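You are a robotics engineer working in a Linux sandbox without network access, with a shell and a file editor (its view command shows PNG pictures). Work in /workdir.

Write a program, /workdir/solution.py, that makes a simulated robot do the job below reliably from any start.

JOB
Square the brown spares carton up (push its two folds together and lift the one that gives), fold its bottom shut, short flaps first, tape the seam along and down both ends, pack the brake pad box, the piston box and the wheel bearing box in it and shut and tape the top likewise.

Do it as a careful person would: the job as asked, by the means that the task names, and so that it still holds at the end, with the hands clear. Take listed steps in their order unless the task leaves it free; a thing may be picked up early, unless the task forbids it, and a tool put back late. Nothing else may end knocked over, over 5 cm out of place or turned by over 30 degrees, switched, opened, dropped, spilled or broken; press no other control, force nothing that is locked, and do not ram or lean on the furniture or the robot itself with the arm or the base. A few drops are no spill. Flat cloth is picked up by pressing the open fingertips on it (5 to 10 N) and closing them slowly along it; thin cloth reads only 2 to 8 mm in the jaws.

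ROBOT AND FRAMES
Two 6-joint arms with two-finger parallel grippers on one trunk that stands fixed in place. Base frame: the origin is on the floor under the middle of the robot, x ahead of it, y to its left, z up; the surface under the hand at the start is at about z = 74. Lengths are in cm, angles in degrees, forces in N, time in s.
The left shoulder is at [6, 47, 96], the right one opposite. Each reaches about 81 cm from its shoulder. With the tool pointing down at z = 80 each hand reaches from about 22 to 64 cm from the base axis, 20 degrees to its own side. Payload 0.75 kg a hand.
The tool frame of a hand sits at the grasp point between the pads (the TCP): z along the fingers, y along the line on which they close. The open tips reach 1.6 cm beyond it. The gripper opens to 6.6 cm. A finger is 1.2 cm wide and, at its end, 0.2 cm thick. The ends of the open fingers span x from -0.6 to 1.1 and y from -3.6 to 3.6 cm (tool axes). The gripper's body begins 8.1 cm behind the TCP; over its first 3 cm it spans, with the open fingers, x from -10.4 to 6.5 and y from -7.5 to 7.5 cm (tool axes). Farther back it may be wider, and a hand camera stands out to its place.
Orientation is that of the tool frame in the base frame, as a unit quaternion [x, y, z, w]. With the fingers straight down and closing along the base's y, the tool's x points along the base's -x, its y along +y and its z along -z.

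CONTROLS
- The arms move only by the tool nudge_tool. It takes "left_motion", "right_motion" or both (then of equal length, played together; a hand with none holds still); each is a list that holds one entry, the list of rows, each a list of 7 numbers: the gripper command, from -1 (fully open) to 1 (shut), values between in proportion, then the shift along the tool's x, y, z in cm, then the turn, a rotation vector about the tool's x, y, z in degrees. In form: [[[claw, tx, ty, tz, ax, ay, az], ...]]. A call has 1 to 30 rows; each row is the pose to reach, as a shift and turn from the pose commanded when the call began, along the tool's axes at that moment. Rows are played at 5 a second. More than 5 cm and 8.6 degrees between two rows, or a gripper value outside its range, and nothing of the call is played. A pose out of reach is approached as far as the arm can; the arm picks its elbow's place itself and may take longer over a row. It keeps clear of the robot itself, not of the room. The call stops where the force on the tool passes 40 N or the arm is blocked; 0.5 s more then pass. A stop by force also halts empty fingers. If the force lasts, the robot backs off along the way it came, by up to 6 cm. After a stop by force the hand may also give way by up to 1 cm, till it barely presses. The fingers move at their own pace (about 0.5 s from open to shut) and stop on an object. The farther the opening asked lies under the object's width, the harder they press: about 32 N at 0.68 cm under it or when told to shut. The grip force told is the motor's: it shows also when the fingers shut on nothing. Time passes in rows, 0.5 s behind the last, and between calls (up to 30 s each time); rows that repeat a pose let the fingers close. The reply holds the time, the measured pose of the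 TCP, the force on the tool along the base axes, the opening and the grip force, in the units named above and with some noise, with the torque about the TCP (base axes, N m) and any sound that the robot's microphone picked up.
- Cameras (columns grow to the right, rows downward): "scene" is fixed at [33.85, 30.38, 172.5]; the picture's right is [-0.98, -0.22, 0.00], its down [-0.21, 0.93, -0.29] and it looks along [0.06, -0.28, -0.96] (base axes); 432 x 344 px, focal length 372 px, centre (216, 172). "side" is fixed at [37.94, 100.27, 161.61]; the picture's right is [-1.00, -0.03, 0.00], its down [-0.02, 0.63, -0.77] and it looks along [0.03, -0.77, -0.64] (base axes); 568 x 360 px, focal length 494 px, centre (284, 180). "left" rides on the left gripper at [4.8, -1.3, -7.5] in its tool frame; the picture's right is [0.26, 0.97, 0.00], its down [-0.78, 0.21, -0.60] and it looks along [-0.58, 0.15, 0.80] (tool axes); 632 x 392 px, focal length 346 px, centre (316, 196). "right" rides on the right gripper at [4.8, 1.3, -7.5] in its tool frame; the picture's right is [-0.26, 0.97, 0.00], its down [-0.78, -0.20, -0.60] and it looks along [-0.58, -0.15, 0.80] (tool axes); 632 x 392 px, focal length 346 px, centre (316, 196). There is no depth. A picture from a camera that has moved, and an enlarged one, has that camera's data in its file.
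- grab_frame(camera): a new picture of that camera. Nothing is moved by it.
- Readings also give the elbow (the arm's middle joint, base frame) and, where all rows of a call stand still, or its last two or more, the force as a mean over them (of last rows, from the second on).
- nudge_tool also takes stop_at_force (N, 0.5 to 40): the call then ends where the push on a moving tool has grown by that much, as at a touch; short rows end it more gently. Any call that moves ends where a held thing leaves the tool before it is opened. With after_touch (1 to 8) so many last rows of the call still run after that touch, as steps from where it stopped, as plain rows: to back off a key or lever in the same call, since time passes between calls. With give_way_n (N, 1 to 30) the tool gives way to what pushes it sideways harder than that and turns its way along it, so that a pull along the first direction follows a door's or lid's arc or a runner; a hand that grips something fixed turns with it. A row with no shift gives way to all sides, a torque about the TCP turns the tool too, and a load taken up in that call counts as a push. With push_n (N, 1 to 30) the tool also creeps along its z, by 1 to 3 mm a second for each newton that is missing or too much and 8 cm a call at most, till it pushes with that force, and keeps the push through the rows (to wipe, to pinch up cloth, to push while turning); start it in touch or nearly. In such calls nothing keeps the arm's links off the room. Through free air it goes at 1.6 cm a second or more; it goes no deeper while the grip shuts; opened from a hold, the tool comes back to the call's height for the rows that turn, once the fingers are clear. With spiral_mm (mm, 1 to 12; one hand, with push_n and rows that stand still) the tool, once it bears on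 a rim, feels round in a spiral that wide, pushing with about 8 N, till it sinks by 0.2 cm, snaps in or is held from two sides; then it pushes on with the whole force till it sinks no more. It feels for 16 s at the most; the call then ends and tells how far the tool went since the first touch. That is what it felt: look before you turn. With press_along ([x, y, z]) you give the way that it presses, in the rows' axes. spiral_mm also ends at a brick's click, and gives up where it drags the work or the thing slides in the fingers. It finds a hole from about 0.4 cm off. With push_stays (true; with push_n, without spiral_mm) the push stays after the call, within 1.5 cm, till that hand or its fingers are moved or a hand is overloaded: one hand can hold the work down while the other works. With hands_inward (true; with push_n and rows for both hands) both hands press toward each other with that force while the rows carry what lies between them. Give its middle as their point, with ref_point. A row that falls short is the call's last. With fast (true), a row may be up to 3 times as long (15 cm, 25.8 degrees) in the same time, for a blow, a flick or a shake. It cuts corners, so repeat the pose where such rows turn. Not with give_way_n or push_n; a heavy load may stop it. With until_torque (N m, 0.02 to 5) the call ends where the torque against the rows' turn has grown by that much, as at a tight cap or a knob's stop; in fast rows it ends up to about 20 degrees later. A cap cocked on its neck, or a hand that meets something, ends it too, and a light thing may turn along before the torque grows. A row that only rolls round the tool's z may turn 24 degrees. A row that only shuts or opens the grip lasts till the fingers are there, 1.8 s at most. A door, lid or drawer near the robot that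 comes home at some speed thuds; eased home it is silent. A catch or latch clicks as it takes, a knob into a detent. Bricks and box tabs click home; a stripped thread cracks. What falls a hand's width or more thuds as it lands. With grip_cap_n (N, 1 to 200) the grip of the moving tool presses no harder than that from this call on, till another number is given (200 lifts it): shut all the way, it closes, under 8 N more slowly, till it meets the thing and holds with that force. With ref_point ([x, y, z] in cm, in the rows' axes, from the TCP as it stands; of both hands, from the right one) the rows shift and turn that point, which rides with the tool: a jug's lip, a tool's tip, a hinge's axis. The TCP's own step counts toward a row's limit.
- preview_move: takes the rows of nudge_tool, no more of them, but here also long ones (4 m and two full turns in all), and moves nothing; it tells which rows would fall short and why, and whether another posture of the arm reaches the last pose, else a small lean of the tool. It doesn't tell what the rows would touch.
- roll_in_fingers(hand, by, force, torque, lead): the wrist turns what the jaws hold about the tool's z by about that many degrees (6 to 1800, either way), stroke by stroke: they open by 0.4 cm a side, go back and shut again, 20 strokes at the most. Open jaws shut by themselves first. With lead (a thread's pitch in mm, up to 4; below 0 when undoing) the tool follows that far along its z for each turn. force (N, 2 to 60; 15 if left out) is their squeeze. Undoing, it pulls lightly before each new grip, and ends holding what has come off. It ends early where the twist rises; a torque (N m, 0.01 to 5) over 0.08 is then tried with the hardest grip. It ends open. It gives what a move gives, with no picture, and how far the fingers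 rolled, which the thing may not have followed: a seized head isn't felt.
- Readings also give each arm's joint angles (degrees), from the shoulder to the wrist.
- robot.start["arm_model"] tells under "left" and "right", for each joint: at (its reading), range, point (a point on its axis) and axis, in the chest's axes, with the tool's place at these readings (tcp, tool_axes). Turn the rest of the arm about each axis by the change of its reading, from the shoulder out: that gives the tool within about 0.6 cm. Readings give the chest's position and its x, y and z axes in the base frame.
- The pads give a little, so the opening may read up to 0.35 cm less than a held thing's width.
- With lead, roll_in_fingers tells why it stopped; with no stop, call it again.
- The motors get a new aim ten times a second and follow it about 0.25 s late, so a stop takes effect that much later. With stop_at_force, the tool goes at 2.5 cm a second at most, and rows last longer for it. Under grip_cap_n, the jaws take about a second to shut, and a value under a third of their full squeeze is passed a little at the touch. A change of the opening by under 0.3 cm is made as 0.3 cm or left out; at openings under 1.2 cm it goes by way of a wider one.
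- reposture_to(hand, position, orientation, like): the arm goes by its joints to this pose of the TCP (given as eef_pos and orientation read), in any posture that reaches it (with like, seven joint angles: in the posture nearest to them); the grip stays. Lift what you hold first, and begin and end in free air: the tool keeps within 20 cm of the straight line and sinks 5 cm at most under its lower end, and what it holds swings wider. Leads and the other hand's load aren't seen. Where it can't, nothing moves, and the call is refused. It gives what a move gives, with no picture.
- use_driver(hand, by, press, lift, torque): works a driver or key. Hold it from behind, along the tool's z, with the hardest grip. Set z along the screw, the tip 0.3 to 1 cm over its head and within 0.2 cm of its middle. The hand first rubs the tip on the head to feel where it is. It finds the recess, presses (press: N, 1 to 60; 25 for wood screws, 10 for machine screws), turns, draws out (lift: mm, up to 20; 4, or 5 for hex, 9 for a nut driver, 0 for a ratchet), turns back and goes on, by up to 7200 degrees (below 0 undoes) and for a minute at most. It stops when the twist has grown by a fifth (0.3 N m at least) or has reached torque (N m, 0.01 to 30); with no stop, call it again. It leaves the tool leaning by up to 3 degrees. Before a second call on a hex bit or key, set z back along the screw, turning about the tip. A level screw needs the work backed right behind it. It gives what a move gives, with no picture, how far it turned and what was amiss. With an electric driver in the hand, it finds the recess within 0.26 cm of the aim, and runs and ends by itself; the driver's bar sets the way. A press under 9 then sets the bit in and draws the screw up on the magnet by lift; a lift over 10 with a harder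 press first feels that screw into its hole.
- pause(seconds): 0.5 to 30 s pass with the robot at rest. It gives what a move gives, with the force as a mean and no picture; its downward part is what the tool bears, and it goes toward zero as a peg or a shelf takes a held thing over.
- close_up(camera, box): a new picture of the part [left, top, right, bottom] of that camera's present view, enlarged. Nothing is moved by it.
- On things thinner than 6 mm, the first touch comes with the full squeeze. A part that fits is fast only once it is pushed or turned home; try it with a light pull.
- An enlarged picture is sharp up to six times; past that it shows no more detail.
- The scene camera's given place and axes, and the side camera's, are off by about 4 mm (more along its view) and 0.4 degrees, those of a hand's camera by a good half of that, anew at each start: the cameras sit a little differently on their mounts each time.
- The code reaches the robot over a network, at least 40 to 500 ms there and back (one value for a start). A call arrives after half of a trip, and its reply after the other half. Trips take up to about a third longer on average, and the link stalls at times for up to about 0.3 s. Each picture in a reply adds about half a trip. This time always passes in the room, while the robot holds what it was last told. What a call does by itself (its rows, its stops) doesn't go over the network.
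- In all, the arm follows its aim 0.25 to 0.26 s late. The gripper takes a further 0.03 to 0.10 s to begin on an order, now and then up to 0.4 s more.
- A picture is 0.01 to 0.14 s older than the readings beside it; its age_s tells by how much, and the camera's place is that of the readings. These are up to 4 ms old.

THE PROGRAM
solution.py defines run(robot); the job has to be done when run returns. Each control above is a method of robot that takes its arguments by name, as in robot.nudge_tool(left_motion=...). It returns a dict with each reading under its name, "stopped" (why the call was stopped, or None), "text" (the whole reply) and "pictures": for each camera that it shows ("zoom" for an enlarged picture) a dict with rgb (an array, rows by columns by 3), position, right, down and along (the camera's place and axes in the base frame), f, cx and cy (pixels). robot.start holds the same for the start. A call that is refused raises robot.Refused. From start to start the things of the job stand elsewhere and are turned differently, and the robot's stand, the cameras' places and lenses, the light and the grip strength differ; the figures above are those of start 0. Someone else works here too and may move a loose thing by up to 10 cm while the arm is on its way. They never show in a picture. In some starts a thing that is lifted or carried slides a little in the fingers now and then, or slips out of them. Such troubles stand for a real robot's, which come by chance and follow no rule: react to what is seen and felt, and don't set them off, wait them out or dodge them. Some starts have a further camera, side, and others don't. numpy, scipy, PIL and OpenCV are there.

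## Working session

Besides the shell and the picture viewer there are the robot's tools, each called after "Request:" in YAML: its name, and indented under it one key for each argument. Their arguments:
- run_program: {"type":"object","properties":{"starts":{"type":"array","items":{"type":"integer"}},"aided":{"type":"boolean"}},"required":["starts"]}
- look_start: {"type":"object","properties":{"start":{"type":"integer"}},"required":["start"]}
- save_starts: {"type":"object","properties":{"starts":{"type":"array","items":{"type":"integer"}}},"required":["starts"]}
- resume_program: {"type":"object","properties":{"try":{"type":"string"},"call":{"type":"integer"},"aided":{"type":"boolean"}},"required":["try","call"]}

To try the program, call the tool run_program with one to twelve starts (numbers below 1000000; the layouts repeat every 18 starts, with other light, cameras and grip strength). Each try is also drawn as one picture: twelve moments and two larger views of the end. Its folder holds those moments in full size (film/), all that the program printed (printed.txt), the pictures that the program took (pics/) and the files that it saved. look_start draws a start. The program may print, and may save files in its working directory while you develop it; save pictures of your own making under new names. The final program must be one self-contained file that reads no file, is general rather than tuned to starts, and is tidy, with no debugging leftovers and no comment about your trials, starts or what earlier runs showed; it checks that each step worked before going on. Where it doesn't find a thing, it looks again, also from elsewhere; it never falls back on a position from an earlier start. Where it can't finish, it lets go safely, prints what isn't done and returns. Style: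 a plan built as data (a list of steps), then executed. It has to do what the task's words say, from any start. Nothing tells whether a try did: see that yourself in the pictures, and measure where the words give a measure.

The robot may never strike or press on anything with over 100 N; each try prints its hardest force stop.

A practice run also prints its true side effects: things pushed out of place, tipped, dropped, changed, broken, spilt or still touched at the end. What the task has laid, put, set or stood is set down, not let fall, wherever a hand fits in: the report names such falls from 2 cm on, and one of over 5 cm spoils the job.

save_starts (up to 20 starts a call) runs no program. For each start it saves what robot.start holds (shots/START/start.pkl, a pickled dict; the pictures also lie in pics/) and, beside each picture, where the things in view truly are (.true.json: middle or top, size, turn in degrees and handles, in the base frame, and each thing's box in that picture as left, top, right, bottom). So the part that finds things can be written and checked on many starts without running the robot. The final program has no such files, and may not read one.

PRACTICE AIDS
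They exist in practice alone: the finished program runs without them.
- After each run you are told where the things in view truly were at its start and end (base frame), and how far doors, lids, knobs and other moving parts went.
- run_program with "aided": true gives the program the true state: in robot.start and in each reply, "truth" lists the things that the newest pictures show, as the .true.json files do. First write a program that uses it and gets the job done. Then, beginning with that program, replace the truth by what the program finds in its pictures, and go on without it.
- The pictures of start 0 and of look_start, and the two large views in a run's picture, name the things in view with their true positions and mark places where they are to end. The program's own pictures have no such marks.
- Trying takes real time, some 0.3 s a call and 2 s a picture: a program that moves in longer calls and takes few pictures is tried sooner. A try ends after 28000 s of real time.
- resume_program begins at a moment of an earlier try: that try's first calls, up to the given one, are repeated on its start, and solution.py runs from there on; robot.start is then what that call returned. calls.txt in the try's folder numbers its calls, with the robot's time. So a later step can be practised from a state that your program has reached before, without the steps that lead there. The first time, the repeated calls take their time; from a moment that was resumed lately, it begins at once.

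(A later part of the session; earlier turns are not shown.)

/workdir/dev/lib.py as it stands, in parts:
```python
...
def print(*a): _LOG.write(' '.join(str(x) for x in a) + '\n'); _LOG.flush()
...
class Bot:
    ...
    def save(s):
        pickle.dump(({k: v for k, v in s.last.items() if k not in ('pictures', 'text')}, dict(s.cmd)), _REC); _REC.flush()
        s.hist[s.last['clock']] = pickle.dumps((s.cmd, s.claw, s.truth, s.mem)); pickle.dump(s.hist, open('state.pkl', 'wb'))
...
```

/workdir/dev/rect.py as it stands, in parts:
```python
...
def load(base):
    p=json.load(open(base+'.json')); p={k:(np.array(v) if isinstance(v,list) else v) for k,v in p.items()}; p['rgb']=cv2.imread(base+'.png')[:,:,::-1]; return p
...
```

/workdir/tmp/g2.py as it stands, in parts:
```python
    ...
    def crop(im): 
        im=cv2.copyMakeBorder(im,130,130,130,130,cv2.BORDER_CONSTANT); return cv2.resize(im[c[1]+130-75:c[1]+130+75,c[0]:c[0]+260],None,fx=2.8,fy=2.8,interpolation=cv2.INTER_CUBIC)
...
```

Request:
run_program:
  starts: [122,123,124,125,126,127]

```text
start 122: the program ran to its end; ended at 1514 s after 572 calls; force stops 0; side effects: none; picture: runs/152_start122/film.png
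truly, at the start (base frame, cm): brown spares carton middle [38.4, -17.4, 74.2], turned -108.0 degrees; brake pad box middle [53.7, 16.2, 75.5], turned -66.0 degrees; brown spares carton inside top [34.2, -16.0, 81.8], turned -108.0 degrees; piston box middle [35.0, 5.3, 76.6], turned 135.0 degrees; wheel bearing box middle [51.8, 4.1, 75.4], turned 164.0 degrees; brown spares carton back wall middle [33.9, -31.7, 75.1], turned to 178.0 degrees (shut 90.0, open 0.0); brown spares carton back top flap middle [42.4, -34.3, 75.1], turned to 0.0 degrees (shut 90.0, open 0.0); brown spares carton left wall middle [39.4, -14.5, 74.8], turned to 2.0 degrees (shut 90.0, open 0.0); brown spares carton front top flap middle [46.9, -20.1, 74.2], turned to 0.0 degrees (shut 90.0, open 0.0); brown spares carton left top flap middle [47.4, -17.1, 74.8], turned to 0.0 degrees (shut 90.0, open 0.0); brown spares carton right wall middle [33.0, -34.5, 74.4], turned to 2.0 degrees (shut 90.0, open 0.0); brown spares carton right top flap middle [41.1, -37.1, 74.4], turned to -0.0 degrees (shut 90.0, open 0.0); brown spares carton back bottom flap middle [25.4, -29.0, 75.1], turned to 0.0 degrees (shut 90.0, open 0.0); brown spares carton front bottom flap middle [30.0, -14.7, 74.2], turned to 0.0 degrees (shut 90.0, open 0.0); brown spares carton left bottom flap middle [31.3, -11.9, 74.8], turned to 0.0 degrees (shut 90.0, open 0.0); brown spares carton right bottom flap middle [24.9, -32.0, 74.4], turned to -0.0 degrees (shut 90.0, open 0.0)
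truly, at the end (base frame, cm): brown spares carton middle [47.2, -17.0, 79.2], turned -100.0 degrees; brake pad box middle [41.7, -12.0, 76.2], turned 28.0 degrees; brown spares carton inside top [39.7, -15.6, 74.8], turned -100.0 degrees; piston box middle [40.8, -20.8, 77.3], turned 127.0 degrees; wheel bearing box middle [42.0, -11.9, 79.1], turned -153.0 degrees; brown spares carton right top flap middle [38.5, -22.4, 83.9], turned to 90.0 degrees (shut 90.0, open 0.0); brown spares carton back top flap middle [35.8, -15.0, 84.3], turned to 90.3 degrees (shut 90.0, open 0.0); brown spares carton right wall middle [37.8, -26.2, 79.2], turned to 89.8 degrees (shut 90.0, open 0.0); brown spares carton front top flap middle [43.5, -16.3, 84.3], turned to 90.3 degrees (shut 90.0, open 0.0); brown spares carton back wall middle [32.1, -14.3, 79.2], turned to 90.2 degrees (shut 90.0, open 0.0); brown spares carton left top flap middle [40.9, -8.9, 83.9], turned to 90.0 degrees (shut 90.0, open 0.0); brown spares carton right bottom flap middle [38.5, -22.4, 74.5], turned to 89.7 degrees (shut 90.0, open 0.0); brown spares carton back bottom flap middle [35.8, -15.0, 74.2], turned to 90.0 degrees (shut 90.0, open 0.0); brown spares carton front bottom flap middle [43.5, -16.3, 74.2], turned to 90.0 degrees (shut 90.0, open 0.0); brown spares carton left wall middle [41.5, -5.1, 79.2], turned to 89.8 degrees (shut 90.0, open 0.0); brown spares carton left bottom flap middle [40.9, -8.9, 74.5], turned to 89.7 degrees (shut 90.0, open 0.0)
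truly, parts that move: brown spares carton back wall turns from 90 (shut) to 0 (open) degrees: 178 at the start, 45 to 178 on the way, 90.2 at the end; brown spares carton back top flap turns from 90 (shut) to 0 (open) degrees: 0 at the start, -0.8 to 90.3 on the way, 90.3 at the end; brown spares carton left wall turns from 90 (shut) to 0 (open) degrees: 2 at the start, 2 to 135 on the way, 89.8 at the end; brown spares carton front top flap turns from 90 (shut) to 0 (open) degrees: 0 at the start, -1.2 to 90.3 on the way, 90.3 at the end; brown spares carton left top flap turns from 90 (shut) to 0 (open) degrees: 0 at the start, 0 to 114.1 on the way, 90 at the end; brown spares carton right wall turns from 90 (shut) to 0 (open) degrees: 2 at the start, 2 to 135 on the way, 89.8 at the end; brown spares carton right top flap turns from 90 (shut) to 0 (open) degrees: -0 at the start, -0 to 112.3 on the way, 90 at the end; brown spares carton back bottom flap turns from 90 (shut) to 0 (open) degrees: 0 at the start, 0 to 90.4 on the way, 90 at the end
The job is done.

start 123: the program ran to its end; ended at 1439 s after 586 calls; force stops 0; side effects: none; picture: runs/152_start123/film.png
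truly, at the start (base frame, cm): brown spares carton middle [32.6, -14.2, 74.2], turned -94.0 degrees; brake pad box middle [41.7, 5.9, 75.5], turned 36.0 degrees; brown spares carton inside top [28.1, -13.8, 81.8], turned -94.0 degrees; piston box middle [31.5, 15.6, 76.6], turned 107.0 degrees; wheel bearing box middle [55.3, 13.9, 75.4], turned 169.0 degrees; brown spares carton back top flap middle [40.4, -29.7, 75.1], turned to 0.0 degrees (shut 90.0, open 0.0); brown spares carton back wall middle [31.5, -29.1, 75.1], turned to 178.0 degrees (shut 90.0, open 0.0); brown spares carton front top flap middle [41.4, -14.8, 74.2], turned to 0.0 degrees (shut 90.0, open 0.0); brown spares carton left top flap middle [41.2, -11.7, 74.8], turned to 0.0 degrees (shut 90.0, open 0.0); brown spares carton back bottom flap middle [22.7, -28.5, 75.1], turned to 0.0 degrees (shut 90.0, open 0.0); brown spares carton left wall middle [32.8, -11.1, 74.8], turned to 2.0 degrees (shut 90.0, open 0.0); brown spares carton left bottom flap middle [24.3, -10.6, 74.8], turned to 0.0 degrees (shut 90.0, open 0.0); brown spares carton front bottom flap middle [23.7, -13.5, 74.2], turned to 0.0 degrees (shut 90.0, open 0.0); leaflet middle [69.8, -18.5, 87.3], turned -78.0 degrees; red tape gun middle [44.4, -53.5, 76.9], turned 0.0 degrees
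truly, at the end (base frame, cm): brown spares carton middle [47.0, -17.7, 79.2], turned -100.0 degrees; brake pad box middle [41.7, -12.7, 76.2], turned 25.0 degrees; brown spares carton inside top [39.4, -16.3, 74.8], turned -100.0 degrees; piston box middle [41.2, -21.3, 77.3], turned -55.0 degrees; wheel bearing box middle [41.5, -12.8, 79.1], turned -154.0 degrees; brown spares carton right top flap middle [38.2, -23.0, 83.9], turned to 90.0 degrees (shut 90.0, open 0.0); brown spares carton back top flap middle [35.6, -15.6, 84.3], turned to 90.2 degrees (shut 90.0, open 0.0); brown spares carton right wall middle [37.5, -26.8, 79.2], turned to 89.9 degrees (shut 90.0, open 0.0); brown spares carton front top flap middle [43.2, -17.0, 84.3], turned to 90.3 degrees (shut 90.0, open 0.0); brown spares carton back wall middle [31.9, -14.9, 79.2], turned to 90.1 degrees (shut 90.0, open 0.0); brown spares carton left top flap middle [40.7, -9.5, 83.9], turned to 90.0 degrees (shut 90.0, open 0.0); brown spares carton back bottom flap middle [35.6, -15.6, 74.2], turned to 90.0 degrees (shut 90.0, open 0.0); brown spares carton front bottom flap middle [43.2, -17.0, 74.2], turned to 90.0 degrees (shut 90.0, open 0.0); brown spares carton left wall middle [41.4, -5.8, 79.2], turned to 89.9 degrees (shut 90.0, open 0.0); brown spares carton left bottom flap middle [40.7, -9.5, 74.5], turned to 89.7 degrees (shut 90.0, open 0.0); red tape gun middle [44.4, -53.3, 76.9], turned 0.0 degrees
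truly, parts that move: brown spares carton back top flap turns from 90 (shut) to 0 (open) degrees: 0 at the start, -0.7 to 90.3 on the way, 90.2 at the end; brown spares carton back wall turns from 90 (shut) to 0 (open) degrees: 178 at the start, 45.2 to 178 on the way, 90.1 at the end; brown spares carton front top flap turns from 90 (shut) to 0 (open) degrees: 0 at the start, -3.1 to 90.3 on the way, 90.3 at the end; brown spares carton left top flap turns from 90 (shut) to 0 (open) degrees: 0 at the start, 0 to 114.9 on the way, 90 at the end; brown spares carton back bottom flap turns from 90 (shut) to 0 (open) degrees: 0 at the start, 0 to 90.4 on the way, 90 at the end; brown spares carton left wall turns from 90 (shut) to 0 (open) degrees: 2 at the start, 2 to 134.8 on the way, 89.9 at the end; brown spares carton left bottom flap turns from 90 (shut) to 0 (open) degrees: 0 at the start, 0 to 114.9 on the way, 89.7 at the end; brown spares carton front bottom flap turns from 90 (shut) to 0 (open) degrees: 0 at the start, 0 to 90.3 on the way, 90 at the end
Trouble at "square the carton up": the fingers have not closed on the brake pad box
The job is done.

start 124: the program ran to its end; ended at 1256 s after 553 calls; force stops 0; side effects: none; picture: runs/152_start124/film.png
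truly, at the start (base frame, cm): brown spares carton middle [40.5, -11.3, 74.2], turned -71.0 degrees; brake pad box middle [48.1, 10.2, 75.5], turned -47.0 degrees; brown spares carton inside top [36.3, -12.7, 81.8], turned -71.0 degrees; piston box middle [50.6, 28.9, 76.6], turned -120.0 degrees; wheel bearing box middle [31.8, 26.4, 75.4], turned 34.0 degrees; brown spares carton left bottom flap middle [31.5, -11.1, 74.8], turned to 0.0 degrees (shut 90.0, open 0.0); brown spares carton front bottom flap middle [32.1, -14.1, 74.2], turned to 0.0 degrees (shut 90.0, open 0.0); brown spares carton left wall middle [39.6, -8.4, 74.8], turned to 2.0 degrees (shut 90.0, open 0.0); brown spares carton back bottom flap middle [36.9, -28.3, 75.1], turned to 0.0 degrees (shut 90.0, open 0.0); brown spares carton left top flap middle [47.6, -5.7, 74.8], turned to 0.0 degrees (shut 90.0, open 0.0); brown spares carton back wall middle [45.3, -25.5, 75.1], turned to 178.0 degrees (shut 90.0, open 0.0); brown spares carton front top flap middle [49.0, -8.4, 74.2], turned to 0.0 degrees (shut 90.0, open 0.0); brown spares carton right bottom flap middle [38.3, -31.0, 74.4], turned to -0.0 degrees (shut 90.0, open 0.0); brown spares carton right wall middle [46.3, -28.3, 74.4], turned to 2.0 degrees (shut 90.0, open 0.0); brown spares carton back top flap middle [53.8, -22.6, 75.1], turned to 0.0 degrees (shut 90.0, open 0.0); leaflet middle [71.3, -7.0, 87.3], turned -84.0 degrees
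truly, at the end (base frame, cm): brown spares carton middle [46.5, -16.9, 79.2], turned -100.0 degrees; brake pad box middle [41.3, -12.1, 76.2], turned 28.0 degrees; brown spares carton inside top [39.0, -15.6, 74.8], turned -100.0 degrees; piston box middle [40.2, -20.3, 77.3], turned 128.0 degrees; wheel bearing box middle [41.7, -12.0, 79.1], turned 26.0 degrees; brown spares carton right top flap middle [37.8, -22.3, 83.9], turned to 90.0 degrees (shut 90.0, open 0.0); brown spares carton back top flap middle [35.1, -15.0, 84.3], turned to 90.1 degrees (shut 90.0, open 0.0); brown spares carton right wall middle [37.1, -26.1, 79.2], turned to 89.7 degrees (shut 90.0, open 0.0); brown spares carton front top flap middle [42.8, -16.2, 84.3], turned to 90.3 degrees (shut 90.0, open 0.0); brown spares carton back wall middle [31.4, -14.3, 79.2], turned to 90.3 degrees (shut 90.0, open 0.0); brown spares carton left top flap middle [40.1, -8.8, 83.9], turned to 90.0 degrees (shut 90.0, open 0.0); brown spares carton back bottom flap middle [35.1, -15.0, 74.2], turned to 90.0 degrees (shut 90.0, open 0.0); brown spares carton front bottom flap middle [42.8, -16.2, 74.2], turned to 90.0 degrees (shut 90.0, open 0.0); red tape gun middle [44.0, -48.6, 76.9], turned -1.0 degrees; brown spares carton left wall middle [40.7, -5.1, 79.2], turned to 89.7 degrees (shut 90.0, open 0.0); brown spares carton left bottom flap middle [40.1, -8.8, 74.5], turned to 89.7 degrees (shut 90.0, open 0.0)
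truly, parts that move: brown spares carton left bottom flap turns from 90 (shut) to 0 (open) degrees: 0 at the start, 0 to 114.7 on the way, 89.7 at the end; brown spares carton front bottom flap turns from 90 (shut) to 0 (open) degrees: 0 at the start, 0 to 90.3 on the way, 90 at the end; brown spares carton left wall turns from 90 (shut) to 0 (open) degrees: 2 at the start, 2 to 135 on the way, 89.7 at the end; brown spares carton back bottom flap turns from 90 (shut) to 0 (open) degrees: 0 at the start, 0 to 90.4 on the way, 90 at the end; brown spares carton left top flap turns from 90 (shut) to 0 (open) degrees: 0 at the start, 0 to 112.9 on the way, 90 at the end; brown spares carton back wall turns from 90 (shut) to 0 (open) degrees: 178 at the start, 45 to 178 on the way, 90.3 at the end; brown spares carton front top flap turns from 90 (shut) to 0 (open) degrees: 0 at the start, -3 to 90.4 on the way, 90.3 at the end; brown spares carton right bottom flap turns from 90 (shut) to 0 (open) degrees: -0 at the start, -0 to 114.4 on the way, 89.7 at the end
The job is done.

start 125: the program ran to its end; ended at 1271 s after 554 calls; force stops 0; side effects: none; picture: runs/152_start125/film.png
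truly, at the start (base frame, cm): brown spares carton middle [46.5, -11.1, 74.2], turned -84.0 degrees; brake pad box middle [30.4, 4.0, 75.5], turned 178.0 degrees; brown spares carton inside top [42.0, -11.5, 81.8], turned -84.0 degrees; piston box middle [33.1, 23.8, 76.6], turned -157.0 degrees; wheel bearing box middle [46.4, 8.3, 75.4], turned 114.0 degrees; brown spares carton back bottom flap middle [39.1, -26.8, 75.1], turned to 0.0 degrees (shut 90.0, open 0.0); brown spares carton right bottom flap middle [39.7, -29.8, 74.4], turned to -0.0 degrees (shut 90.0, open 0.0); brown spares carton front bottom flap middle [37.6, -11.9, 74.2], turned to 0.0 degrees (shut 90.0, open 0.0); brown spares carton back wall middle [47.9, -26.0, 75.1], turned to 178.0 degrees (shut 90.0, open 0.0); brown spares carton left bottom flap middle [37.7, -8.9, 74.8], turned to 0.0 degrees (shut 90.0, open 0.0); brown spares carton right wall middle [48.2, -29.0, 74.4], turned to 2.0 degrees (shut 90.0, open 0.0); brown spares carton left wall middle [46.2, -8.1, 74.8], turned to 2.0 degrees (shut 90.0, open 0.0); brown spares carton back top flap middle [56.7, -25.1, 75.1], turned to 0.0 degrees (shut 90.0, open 0.0); brown spares carton right top flap middle [56.7, -28.2, 74.4], turned to -0.0 degrees (shut 90.0, open 0.0); brown spares carton front top flap middle [55.3, -10.2, 74.2], turned to 0.0 degrees (shut 90.0, open 0.0); brown spares carton left top flap middle [54.6, -7.2, 74.8], turned to 0.0 degrees (shut 90.0, open 0.0)
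truly, at the end (base frame, cm): brown spares carton middle [46.4, -17.5, 79.2], turned -101.0 degrees; brake pad box middle [40.8, -12.8, 76.2], turned -153.0 degrees; brown spares carton inside top [38.9, -16.1, 74.8], turned -101.0 degrees; piston box middle [40.1, -21.0, 77.3], turned 127.0 degrees; wheel bearing box middle [41.1, -12.7, 79.1], turned -154.0 degrees; brown spares carton right top flap middle [37.6, -22.9, 83.9], turned to 90.0 degrees (shut 90.0, open 0.0); brown spares carton back top flap middle [35.1, -15.4, 84.3], turned to 90.3 degrees (shut 90.0, open 0.0); brown spares carton right wall middle [36.9, -26.6, 79.2], turned to 89.9 degrees (shut 90.0, open 0.0); brown spares carton front top flap middle [42.7, -16.8, 84.3], turned to 90.3 degrees (shut 90.0, open 0.0); brown spares carton back wall middle [31.3, -14.7, 79.2], turned to 90.1 degrees (shut 90.0, open 0.0); brown spares carton left top flap middle [40.1, -9.4, 83.9], turned to 90.0 degrees (shut 90.0, open 0.0); brown spares carton back bottom flap middle [35.1, -15.4, 74.2], turned to 90.0 degrees (shut 90.0, open 0.0); brown spares carton front bottom flap middle [42.7, -16.8, 74.2], turned to 90.0 degrees (shut 90.0, open 0.0); brown spares carton left wall middle [40.8, -5.6, 79.2], turned to 89.9 degrees (shut 90.0, open 0.0); brown spares carton left bottom flap middle [40.1, -9.4, 74.5], turned to 89.7 degrees (shut 90.0, open 0.0); red tape gun middle [43.6, -53.3, 76.9], turned -1.0 degrees
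truly, parts that move: brown spares carton back bottom flap turns from 90 (shut) to 0 (open) degrees: 0 at the start, 0 to 90.3 on the way, 90 at the end; brown spares carton right bottom flap turns from 90 (shut) to 0 (open) degrees: -0 at the start, -0 to 110.6 on the way, 89.7 at the end; brown spares carton front bottom flap turns from 90 (shut) to 0 (open) degrees: 0 at the start, 0 to 90.4 on the way, 90 at the end; brown spares carton back wall turns from 90 (shut) to 0 (open) degrees: 178 at the start, 45 to 178 on the way, 90.1 at the end; brown spares carton left bottom flap turns from 90 (shut) to 0 (open) degrees: 0 at the start, 0 to 115 on the way, 89.7 at the end; brown spares carton right wall turns from 90 (shut) to 0 (open) degrees: 2 at the start, 2 to 135 on the way, 89.9 at the end; brown spares carton left wall turns from 90 (shut) to 0 (open) degrees: 2 at the start, 2 to 135 on the way, 89.9 at the end; brown spares carton back top flap turns from 90 (shut) to 0 (open) degrees: 0 at the start, -1.5 to 90.3 on the way, 90.3 at the end
The job is done.

start 126: the program ran to its end; ended at 1374 s after 560 calls; force stops 0; side effects: none; picture: runs/152_start126/film.png
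truly, at the start (base frame, cm): brown spares carton middle [44.7, -6.8, 74.2], turned -95.0 degrees; brake pad box middle [35.7, 30.8, 75.5], turned -66.0 degrees; brown spares carton inside top [40.2, -6.5, 81.8], turned -95.0 degrees; piston box middle [56.8, 17.9, 76.6], turned -100.0 degrees; wheel bearing box middle [49.8, 30.1, 75.4], turned -20.0 degrees; brown spares carton left bottom flap middle [36.5, -3.1, 74.8], turned to 0.0 degrees (shut 90.0, open 0.0); brown spares carton left wall middle [44.9, -3.8, 74.8], turned to 2.0 degrees (shut 90.0, open 0.0); brown spares carton front bottom flap middle [35.8, -6.1, 74.2], turned to 0.0 degrees (shut 90.0, open 0.0); brown spares carton back bottom flap middle [34.5, -21.0, 75.1], turned to 0.0 degrees (shut 90.0, open 0.0); brown spares carton left top flap middle [53.4, -4.6, 74.8], turned to 0.0 degrees (shut 90.0, open 0.0); brown spares carton right bottom flap middle [34.6, -24.0, 74.4], turned to -0.0 degrees (shut 90.0, open 0.0); brown spares carton back wall middle [43.3, -21.8, 75.1], turned to 178.0 degrees (shut 90.0, open 0.0); brown spares carton front top flap middle [53.5, -7.6, 74.2], turned to 0.0 degrees (shut 90.0, open 0.0); brown spares carton right wall middle [43.1, -24.8, 74.4], turned to 2.0 degrees (shut 90.0, open 0.0); brown spares carton back top flap middle [52.2, -22.6, 75.1], turned to 0.0 degrees (shut 90.0, open 0.0)
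truly, at the end (base frame, cm): brown spares carton middle [47.4, -17.4, 79.2], turned -100.0 degrees; brake pad box middle [42.0, -12.9, 76.2], turned -152.0 degrees; brown spares carton inside top [39.8, -16.0, 74.8], turned -100.0 degrees; piston box middle [40.6, -21.3, 77.3], turned -54.0 degrees; wheel bearing box middle [42.2, -12.4, 79.1], turned 26.0 degrees; brown spares carton right top flap middle [38.6, -22.8, 83.9], turned to 90.0 degrees (shut 90.0, open 0.0); brown spares carton back top flap middle [36.0, -15.3, 84.3], turned to 90.1 degrees (shut 90.0, open 0.0); brown spares carton right wall middle [37.9, -26.5, 79.2], turned to 90.0 degrees (shut 90.0, open 0.0); brown spares carton front top flap middle [43.6, -16.7, 84.3], turned to 90.3 degrees (shut 90.0, open 0.0); brown spares carton back wall middle [32.3, -14.6, 79.2], turned to 90.0 degrees (shut 90.0, open 0.0); brown spares carton left top flap middle [41.1, -9.3, 83.9], turned to 90.0 degrees (shut 90.0, open 0.0); brown spares carton right bottom flap middle [38.6, -22.8, 74.5], turned to 89.7 degrees (shut 90.0, open 0.0); red tape gun middle [44.3, -43.3, 76.9], turned 0.0 degrees; brown spares carton back bottom flap middle [36.0, -15.3, 74.2], turned to 90.0 degrees (shut 90.0, open 0.0); brown spares carton front bottom flap middle [43.6, -16.7, 74.2], turned to 90.0 degrees (shut 90.0, open 0.0); brown spares carton left wall middle [41.8, -5.5, 79.2], turned to 90.0 degrees (shut 90.0, open 0.0)
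truly, parts that move: brown spares carton left bottom flap turns from 90 (shut) to 0 (open) degrees: 0 at the start, 0 to 112.3 on the way, 89.7 at the end; brown spares carton left wall turns from 90 (shut) to 0 (open) degrees: 2 at the start, 2 to 135 on the way, 90 at the end; brown spares carton front bottom flap turns from 90 (shut) to 0 (open) degrees: 0 at the start, 0 to 90.3 on the way, 90 at the end; brown spares carton back bottom flap turns from 90 (shut) to 0 (open) degrees: 0 at the start, 0 to 90.3 on the way, 90 at the end; brown spares carton left top flap turns from 90 (shut) to 0 (open) degrees: 0 at the start, 0 to 108.1 on the way, 90 at the end; brown spares carton right bottom flap turns from 90 (shut) to 0 (open) degrees: -0 at the start, -0 to 110.9 on the way, 89.7 at the end; brown spares carton back wall turns from 90 (shut) to 0 (open) degrees: 178 at the start, 45 to 178 on the way, 90 at the end; brown spares carton front top flap turns from 90 (shut) to 0 (open) degrees: 0 at the start, -0.5 to 90.3 on the way, 90.3 at the end
Trouble at "square the carton up": the brake pad box is not where it was seen
Trouble at "square the carton up": the carton is not where it was seen
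The job is done.

start 127: the program ran to its end; ended at 1412 s after 579 calls; force stops 0; side effects: none; picture: runs/152_start127/film.png
truly, at the start (base frame, cm): brown spares carton middle [44.7, -5.0, 74.2], turned -83.0 degrees; brake pad box middle [33.9, 24.3, 75.5], turned 130.0 degrees; brown spares carton inside top [40.3, -5.5, 81.8], turned -83.0 degrees; piston box middle [46.4, 15.0, 76.6], turned -125.0 degrees; wheel bearing box middle [60.1, 16.8, 75.4], turned -154.0 degrees; brown spares carton back bottom flap middle [37.8, -20.9, 75.1], turned to 0.0 degrees (shut 90.0, open 0.0); brown spares carton back wall middle [46.6, -19.8, 75.1], turned to 178.0 degrees (shut 90.0, open 0.0); brown spares carton front bottom flap middle [35.9, -6.1, 74.2], turned to 0.0 degrees (shut 90.0, open 0.0); brown spares carton right bottom flap middle [38.5, -23.9, 74.4], turned to -0.0 degrees (shut 90.0, open 0.0); brown spares carton left bottom flap middle [35.9, -3.0, 74.8], turned to 0.0 degrees (shut 90.0, open 0.0); brown spares carton right wall middle [47.0, -22.8, 74.4], turned to 2.0 degrees (shut 90.0, open 0.0); brown spares carton left wall middle [44.3, -2.0, 74.8], turned to 2.0 degrees (shut 90.0, open 0.0); brown spares carton back top flap middle [55.4, -18.7, 75.1], turned to 0.0 degrees (shut 90.0, open 0.0); brown spares carton right top flap middle [55.4, -21.8, 74.4], turned to -0.0 degrees (shut 90.0, open 0.0); brown spares carton front top flap middle [53.5, -3.8, 74.2], turned to 0.0 degrees (shut 90.0, open 0.0); brown spares carton left top flap middle [52.8, -0.9, 74.8], turned to 0.0 degrees (shut 90.0, open 0.0)
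truly, at the end (base frame, cm): brown spares carton middle [47.0, -17.4, 79.2], turned -100.0 degrees; brake pad box middle [41.1, -12.6, 76.2], turned 27.0 degrees; brown spares carton inside top [39.4, -16.0, 74.8], turned -100.0 degrees; piston box middle [40.7, -21.1, 77.3], turned 127.0 degrees; wheel bearing box middle [41.4, -12.5, 79.1], turned -154.0 degrees; brown spares carton right top flap middle [38.1, -22.8, 83.9], turned to 90.0 degrees (shut 90.0, open 0.0); brown spares carton back top flap middle [35.6, -15.3, 84.3], turned to 90.2 degrees (shut 90.0, open 0.0); brown spares carton right wall middle [37.5, -26.5, 79.2], turned to 89.7 degrees (shut 90.0, open 0.0); brown spares carton front top flap middle [43.2, -16.7, 84.3], turned to 90.3 degrees (shut 90.0, open 0.0); brown spares carton back wall middle [31.8, -14.7, 79.2], turned to 90.3 degrees (shut 90.0, open 0.0); brown spares carton left top flap middle [40.6, -9.3, 83.9], turned to 90.0 degrees (shut 90.0, open 0.0); brown spares carton right bottom flap middle [38.1, -22.8, 74.5], turned to 89.7 degrees (shut 90.0, open 0.0); brown spares carton back bottom flap middle [35.6, -15.3, 74.2], turned to 90.0 degrees (shut 90.0, open 0.0); red tape gun middle [48.7, -43.3, 76.9], turned 0.0 degrees; brown spares carton left wall middle [41.3, -5.5, 79.2], turned to 89.7 degrees (shut 90.0, open 0.0); brown spares carton left bottom flap middle [40.6, -9.3, 74.5], turned to 89.7 degrees (shut 90.0, open 0.0)
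truly, parts that move: brown spares carton back bottom flap turns from 90 (shut) to 0 (open) degrees: 0 at the start, 0 to 90.4 on the way, 90 at the end; brown spares carton back wall turns from 90 (shut) to 0 (open) degrees: 178 at the start, 45 to 178 on the way, 90.3 at the end; brown spares carton front bottom flap turns from 90 (shut) to 0 (open) degrees: 0 at the start, 0 to 90.3 on the way, 90 at the end; brown spares carton right bottom flap turns from 90 (shut) to 0 (open) degrees: -0 at the start, -0 to 114.6 on the way, 89.7 at the end; brown spares carton left bottom flap turns from 90 (shut) to 0 (open) degrees: 0 at the start, 0 to 114.6 on the way, 89.7 at the end; brown spares carton right wall turns from 90 (shut) to 0 (open) degrees: 2 at the start, 2 to 135 on the way, 89.7 at the end; brown spares carton left wall turns from 90 (shut) to 0 (open) degrees: 2 at the start, 2 to 135 on the way, 89.7 at the end; brown spares carton back top flap turns from 90 (shut) to 0 (open) degrees: 0 at the start, -1.5 to 90.3 on the way, 90.2 at the end
Trouble at "square the carton up": the piston box is not where it was seen
The job is done.
```

```bash
cd /workdir; cat dev/ends.py; ls runs/152_start122/pics | wc -l; ls runs/152_start122/film; sed -n 1,6p runs/152_start122/calls.txt | cut -c1-200; ls runs/152_start122/pics | tail -6
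```

```text
# end views of the tape checks of unaided runs -> tmp/a.png (one row a run)
import sys,glob,json,os,numpy as np
from PIL import Image,ImageDraw
rows=[]
for R in sys.argv[1:]:
  for R in sorted(glob.glob(f'/workdir/runs/{R}*')):
    P=[(int(os.path.basename(f).split('_')[0]),f,json.load(open(f))) for f in sorted(glob.glob(R+'/pics/*.json')) if f.endswith(('left.json','right.json'))]
    def end(j,s): return j['along'][2]>-0.68 and j['along'][1]*s<-0.65 and 8<(j['position'][1]+16)*s<40
    row=[]
    for a,b in zip(P,P[1:]):
        if a[0]>100 and a[1].endswith('left.json') and b[1].endswith('right.json') and end(a[2],1) and end(b[2],-1):
            for n,f,j in (a,b):
                im=Image.open(f[:-4]+'png').crop((186,20,446,260)); ImageDraw.Draw(im).text((2,2),f'{R[-3:]} {n}',fill=(0,255,0)); row.append(im)
    rows.append(row)
W=max(map(len,rows)); S=Image.new('RGB',(260*W,240*len(rows)))
for i,r in enumerate(rows):
    for k,im in enumerate(r): S.paste(im,(260*k,240*i))
S.save('/workdir/tmp/a.png'); print(S.size)
256
00_0s.png
01_36s.png
02_92s.png
03_145s.png
04_238s.png
05_329s.png
06_524s.png
07_735s.png
08_915s.png
09_1080s.png
10_1333s.png
11_1514s.png
1 1.0 s reposture_to
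2 2.1 s reposture_to
3 5.0 s nudge_tool
4 6.0 s nudge_tool
5 6.3 s grab_frame
6 9.4 s nudge_tool
624_right.json
624_right.png
628_left.json
628_left.png
631_right.json
631_right.png
```

View /workdir/runs/152_start123/film.png

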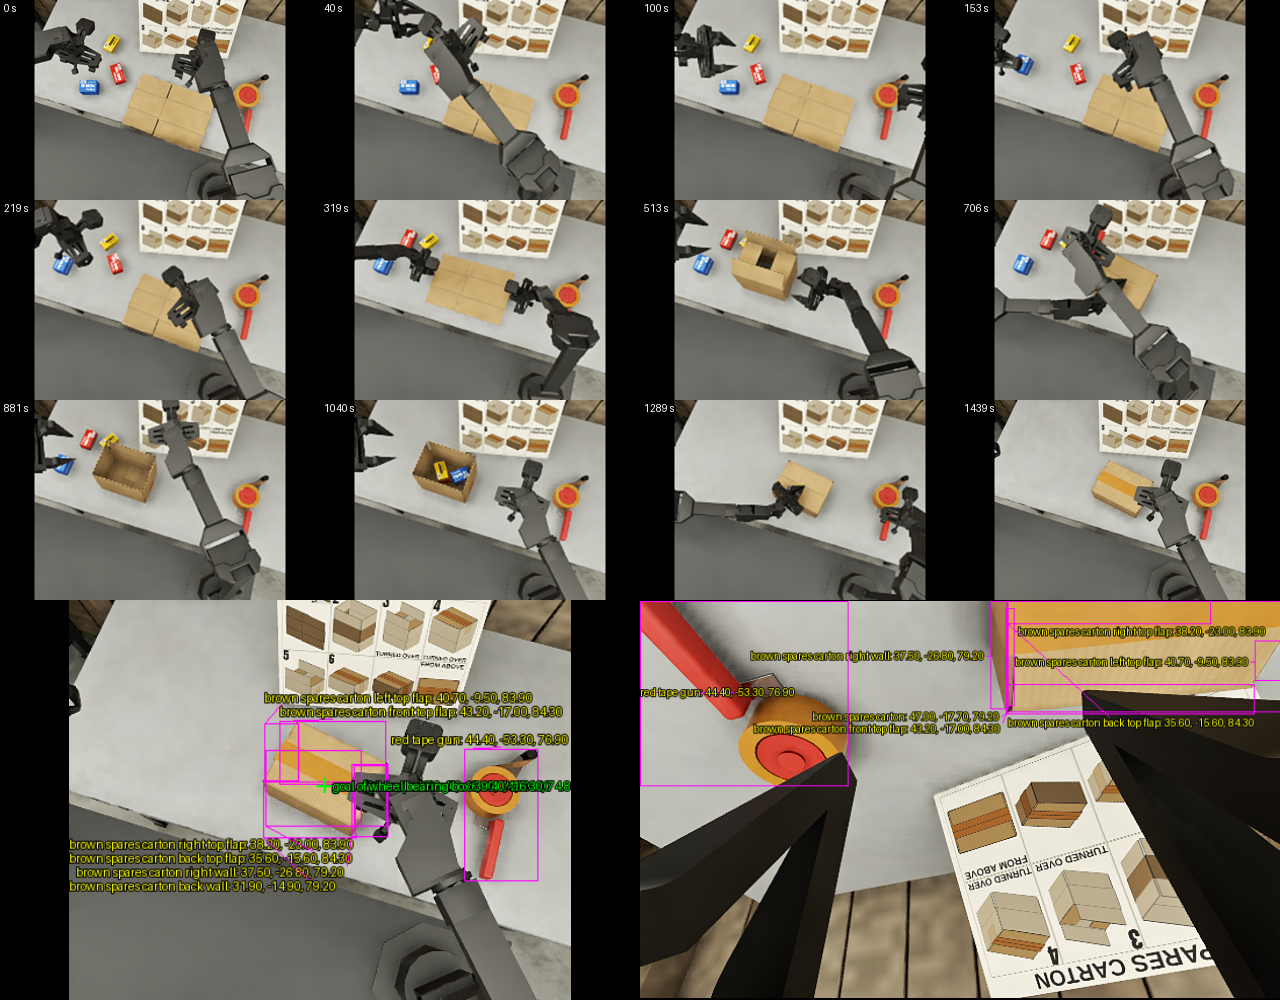

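```bash
cd /workdir && cat > dev/ends2.py <<'E'
# the end views after each taping (bottom, top) of unaided runs -> tmp/a.png
import sys,glob,json,os,numpy as np
from PIL import Image,ImageDraw
rows=[]
for R in sys.argv[1:]:
  for R in sorted(glob.glob(f'/workdir/runs/{R}*')):
    P=[(int(os.path.basename(f).split('_')[0]),f,json.load(open(f))) for f in glob.glob(R+'/pics/*.json') if f.endswith(('left.json','right.json'))]; P.sort(key=lambda p:p[:2])
    def end(j,s): return j['along'][2]>-0.68 and j['along'][1]*s<-0.65 and 20<(j['position'][1]+16)*s<40
    last={}
    for a,b in zip(P,P[1:]):
        if a[0]>100 and a[1].endswith('left.json') and b[1].endswith('right.json') and end(a[2],1) and end(b[2],-1) and b[2]['position'][2]>97: last[b[2]['position'][2]>106.5]=(a,b)
    row=[]
    for k in (True,False):
        for n,f,j in last.get(k,()):
            im=Image.open(f[:-4]+'png').crop((166,70,466,330)).resize((200,173)); ImageDraw.Draw(im).text((2,2),f'{R[-3:]} {n}',fill=(0,160,0)); row.append(im)
    rows.append(row)
S=Image.new('RGB',(1600,173*((len(rows)+1)//2)))
for i,r in enumerate(rows):
    for k,im in enumerate(r): S.paste(im,(200*k+800*(i%2),173*(i//2)))
S.save('/workdir/tmp/a.png'); print(S.size)
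E
python3 dev/ends2.py 152
```

```text
(1600, 519)
```

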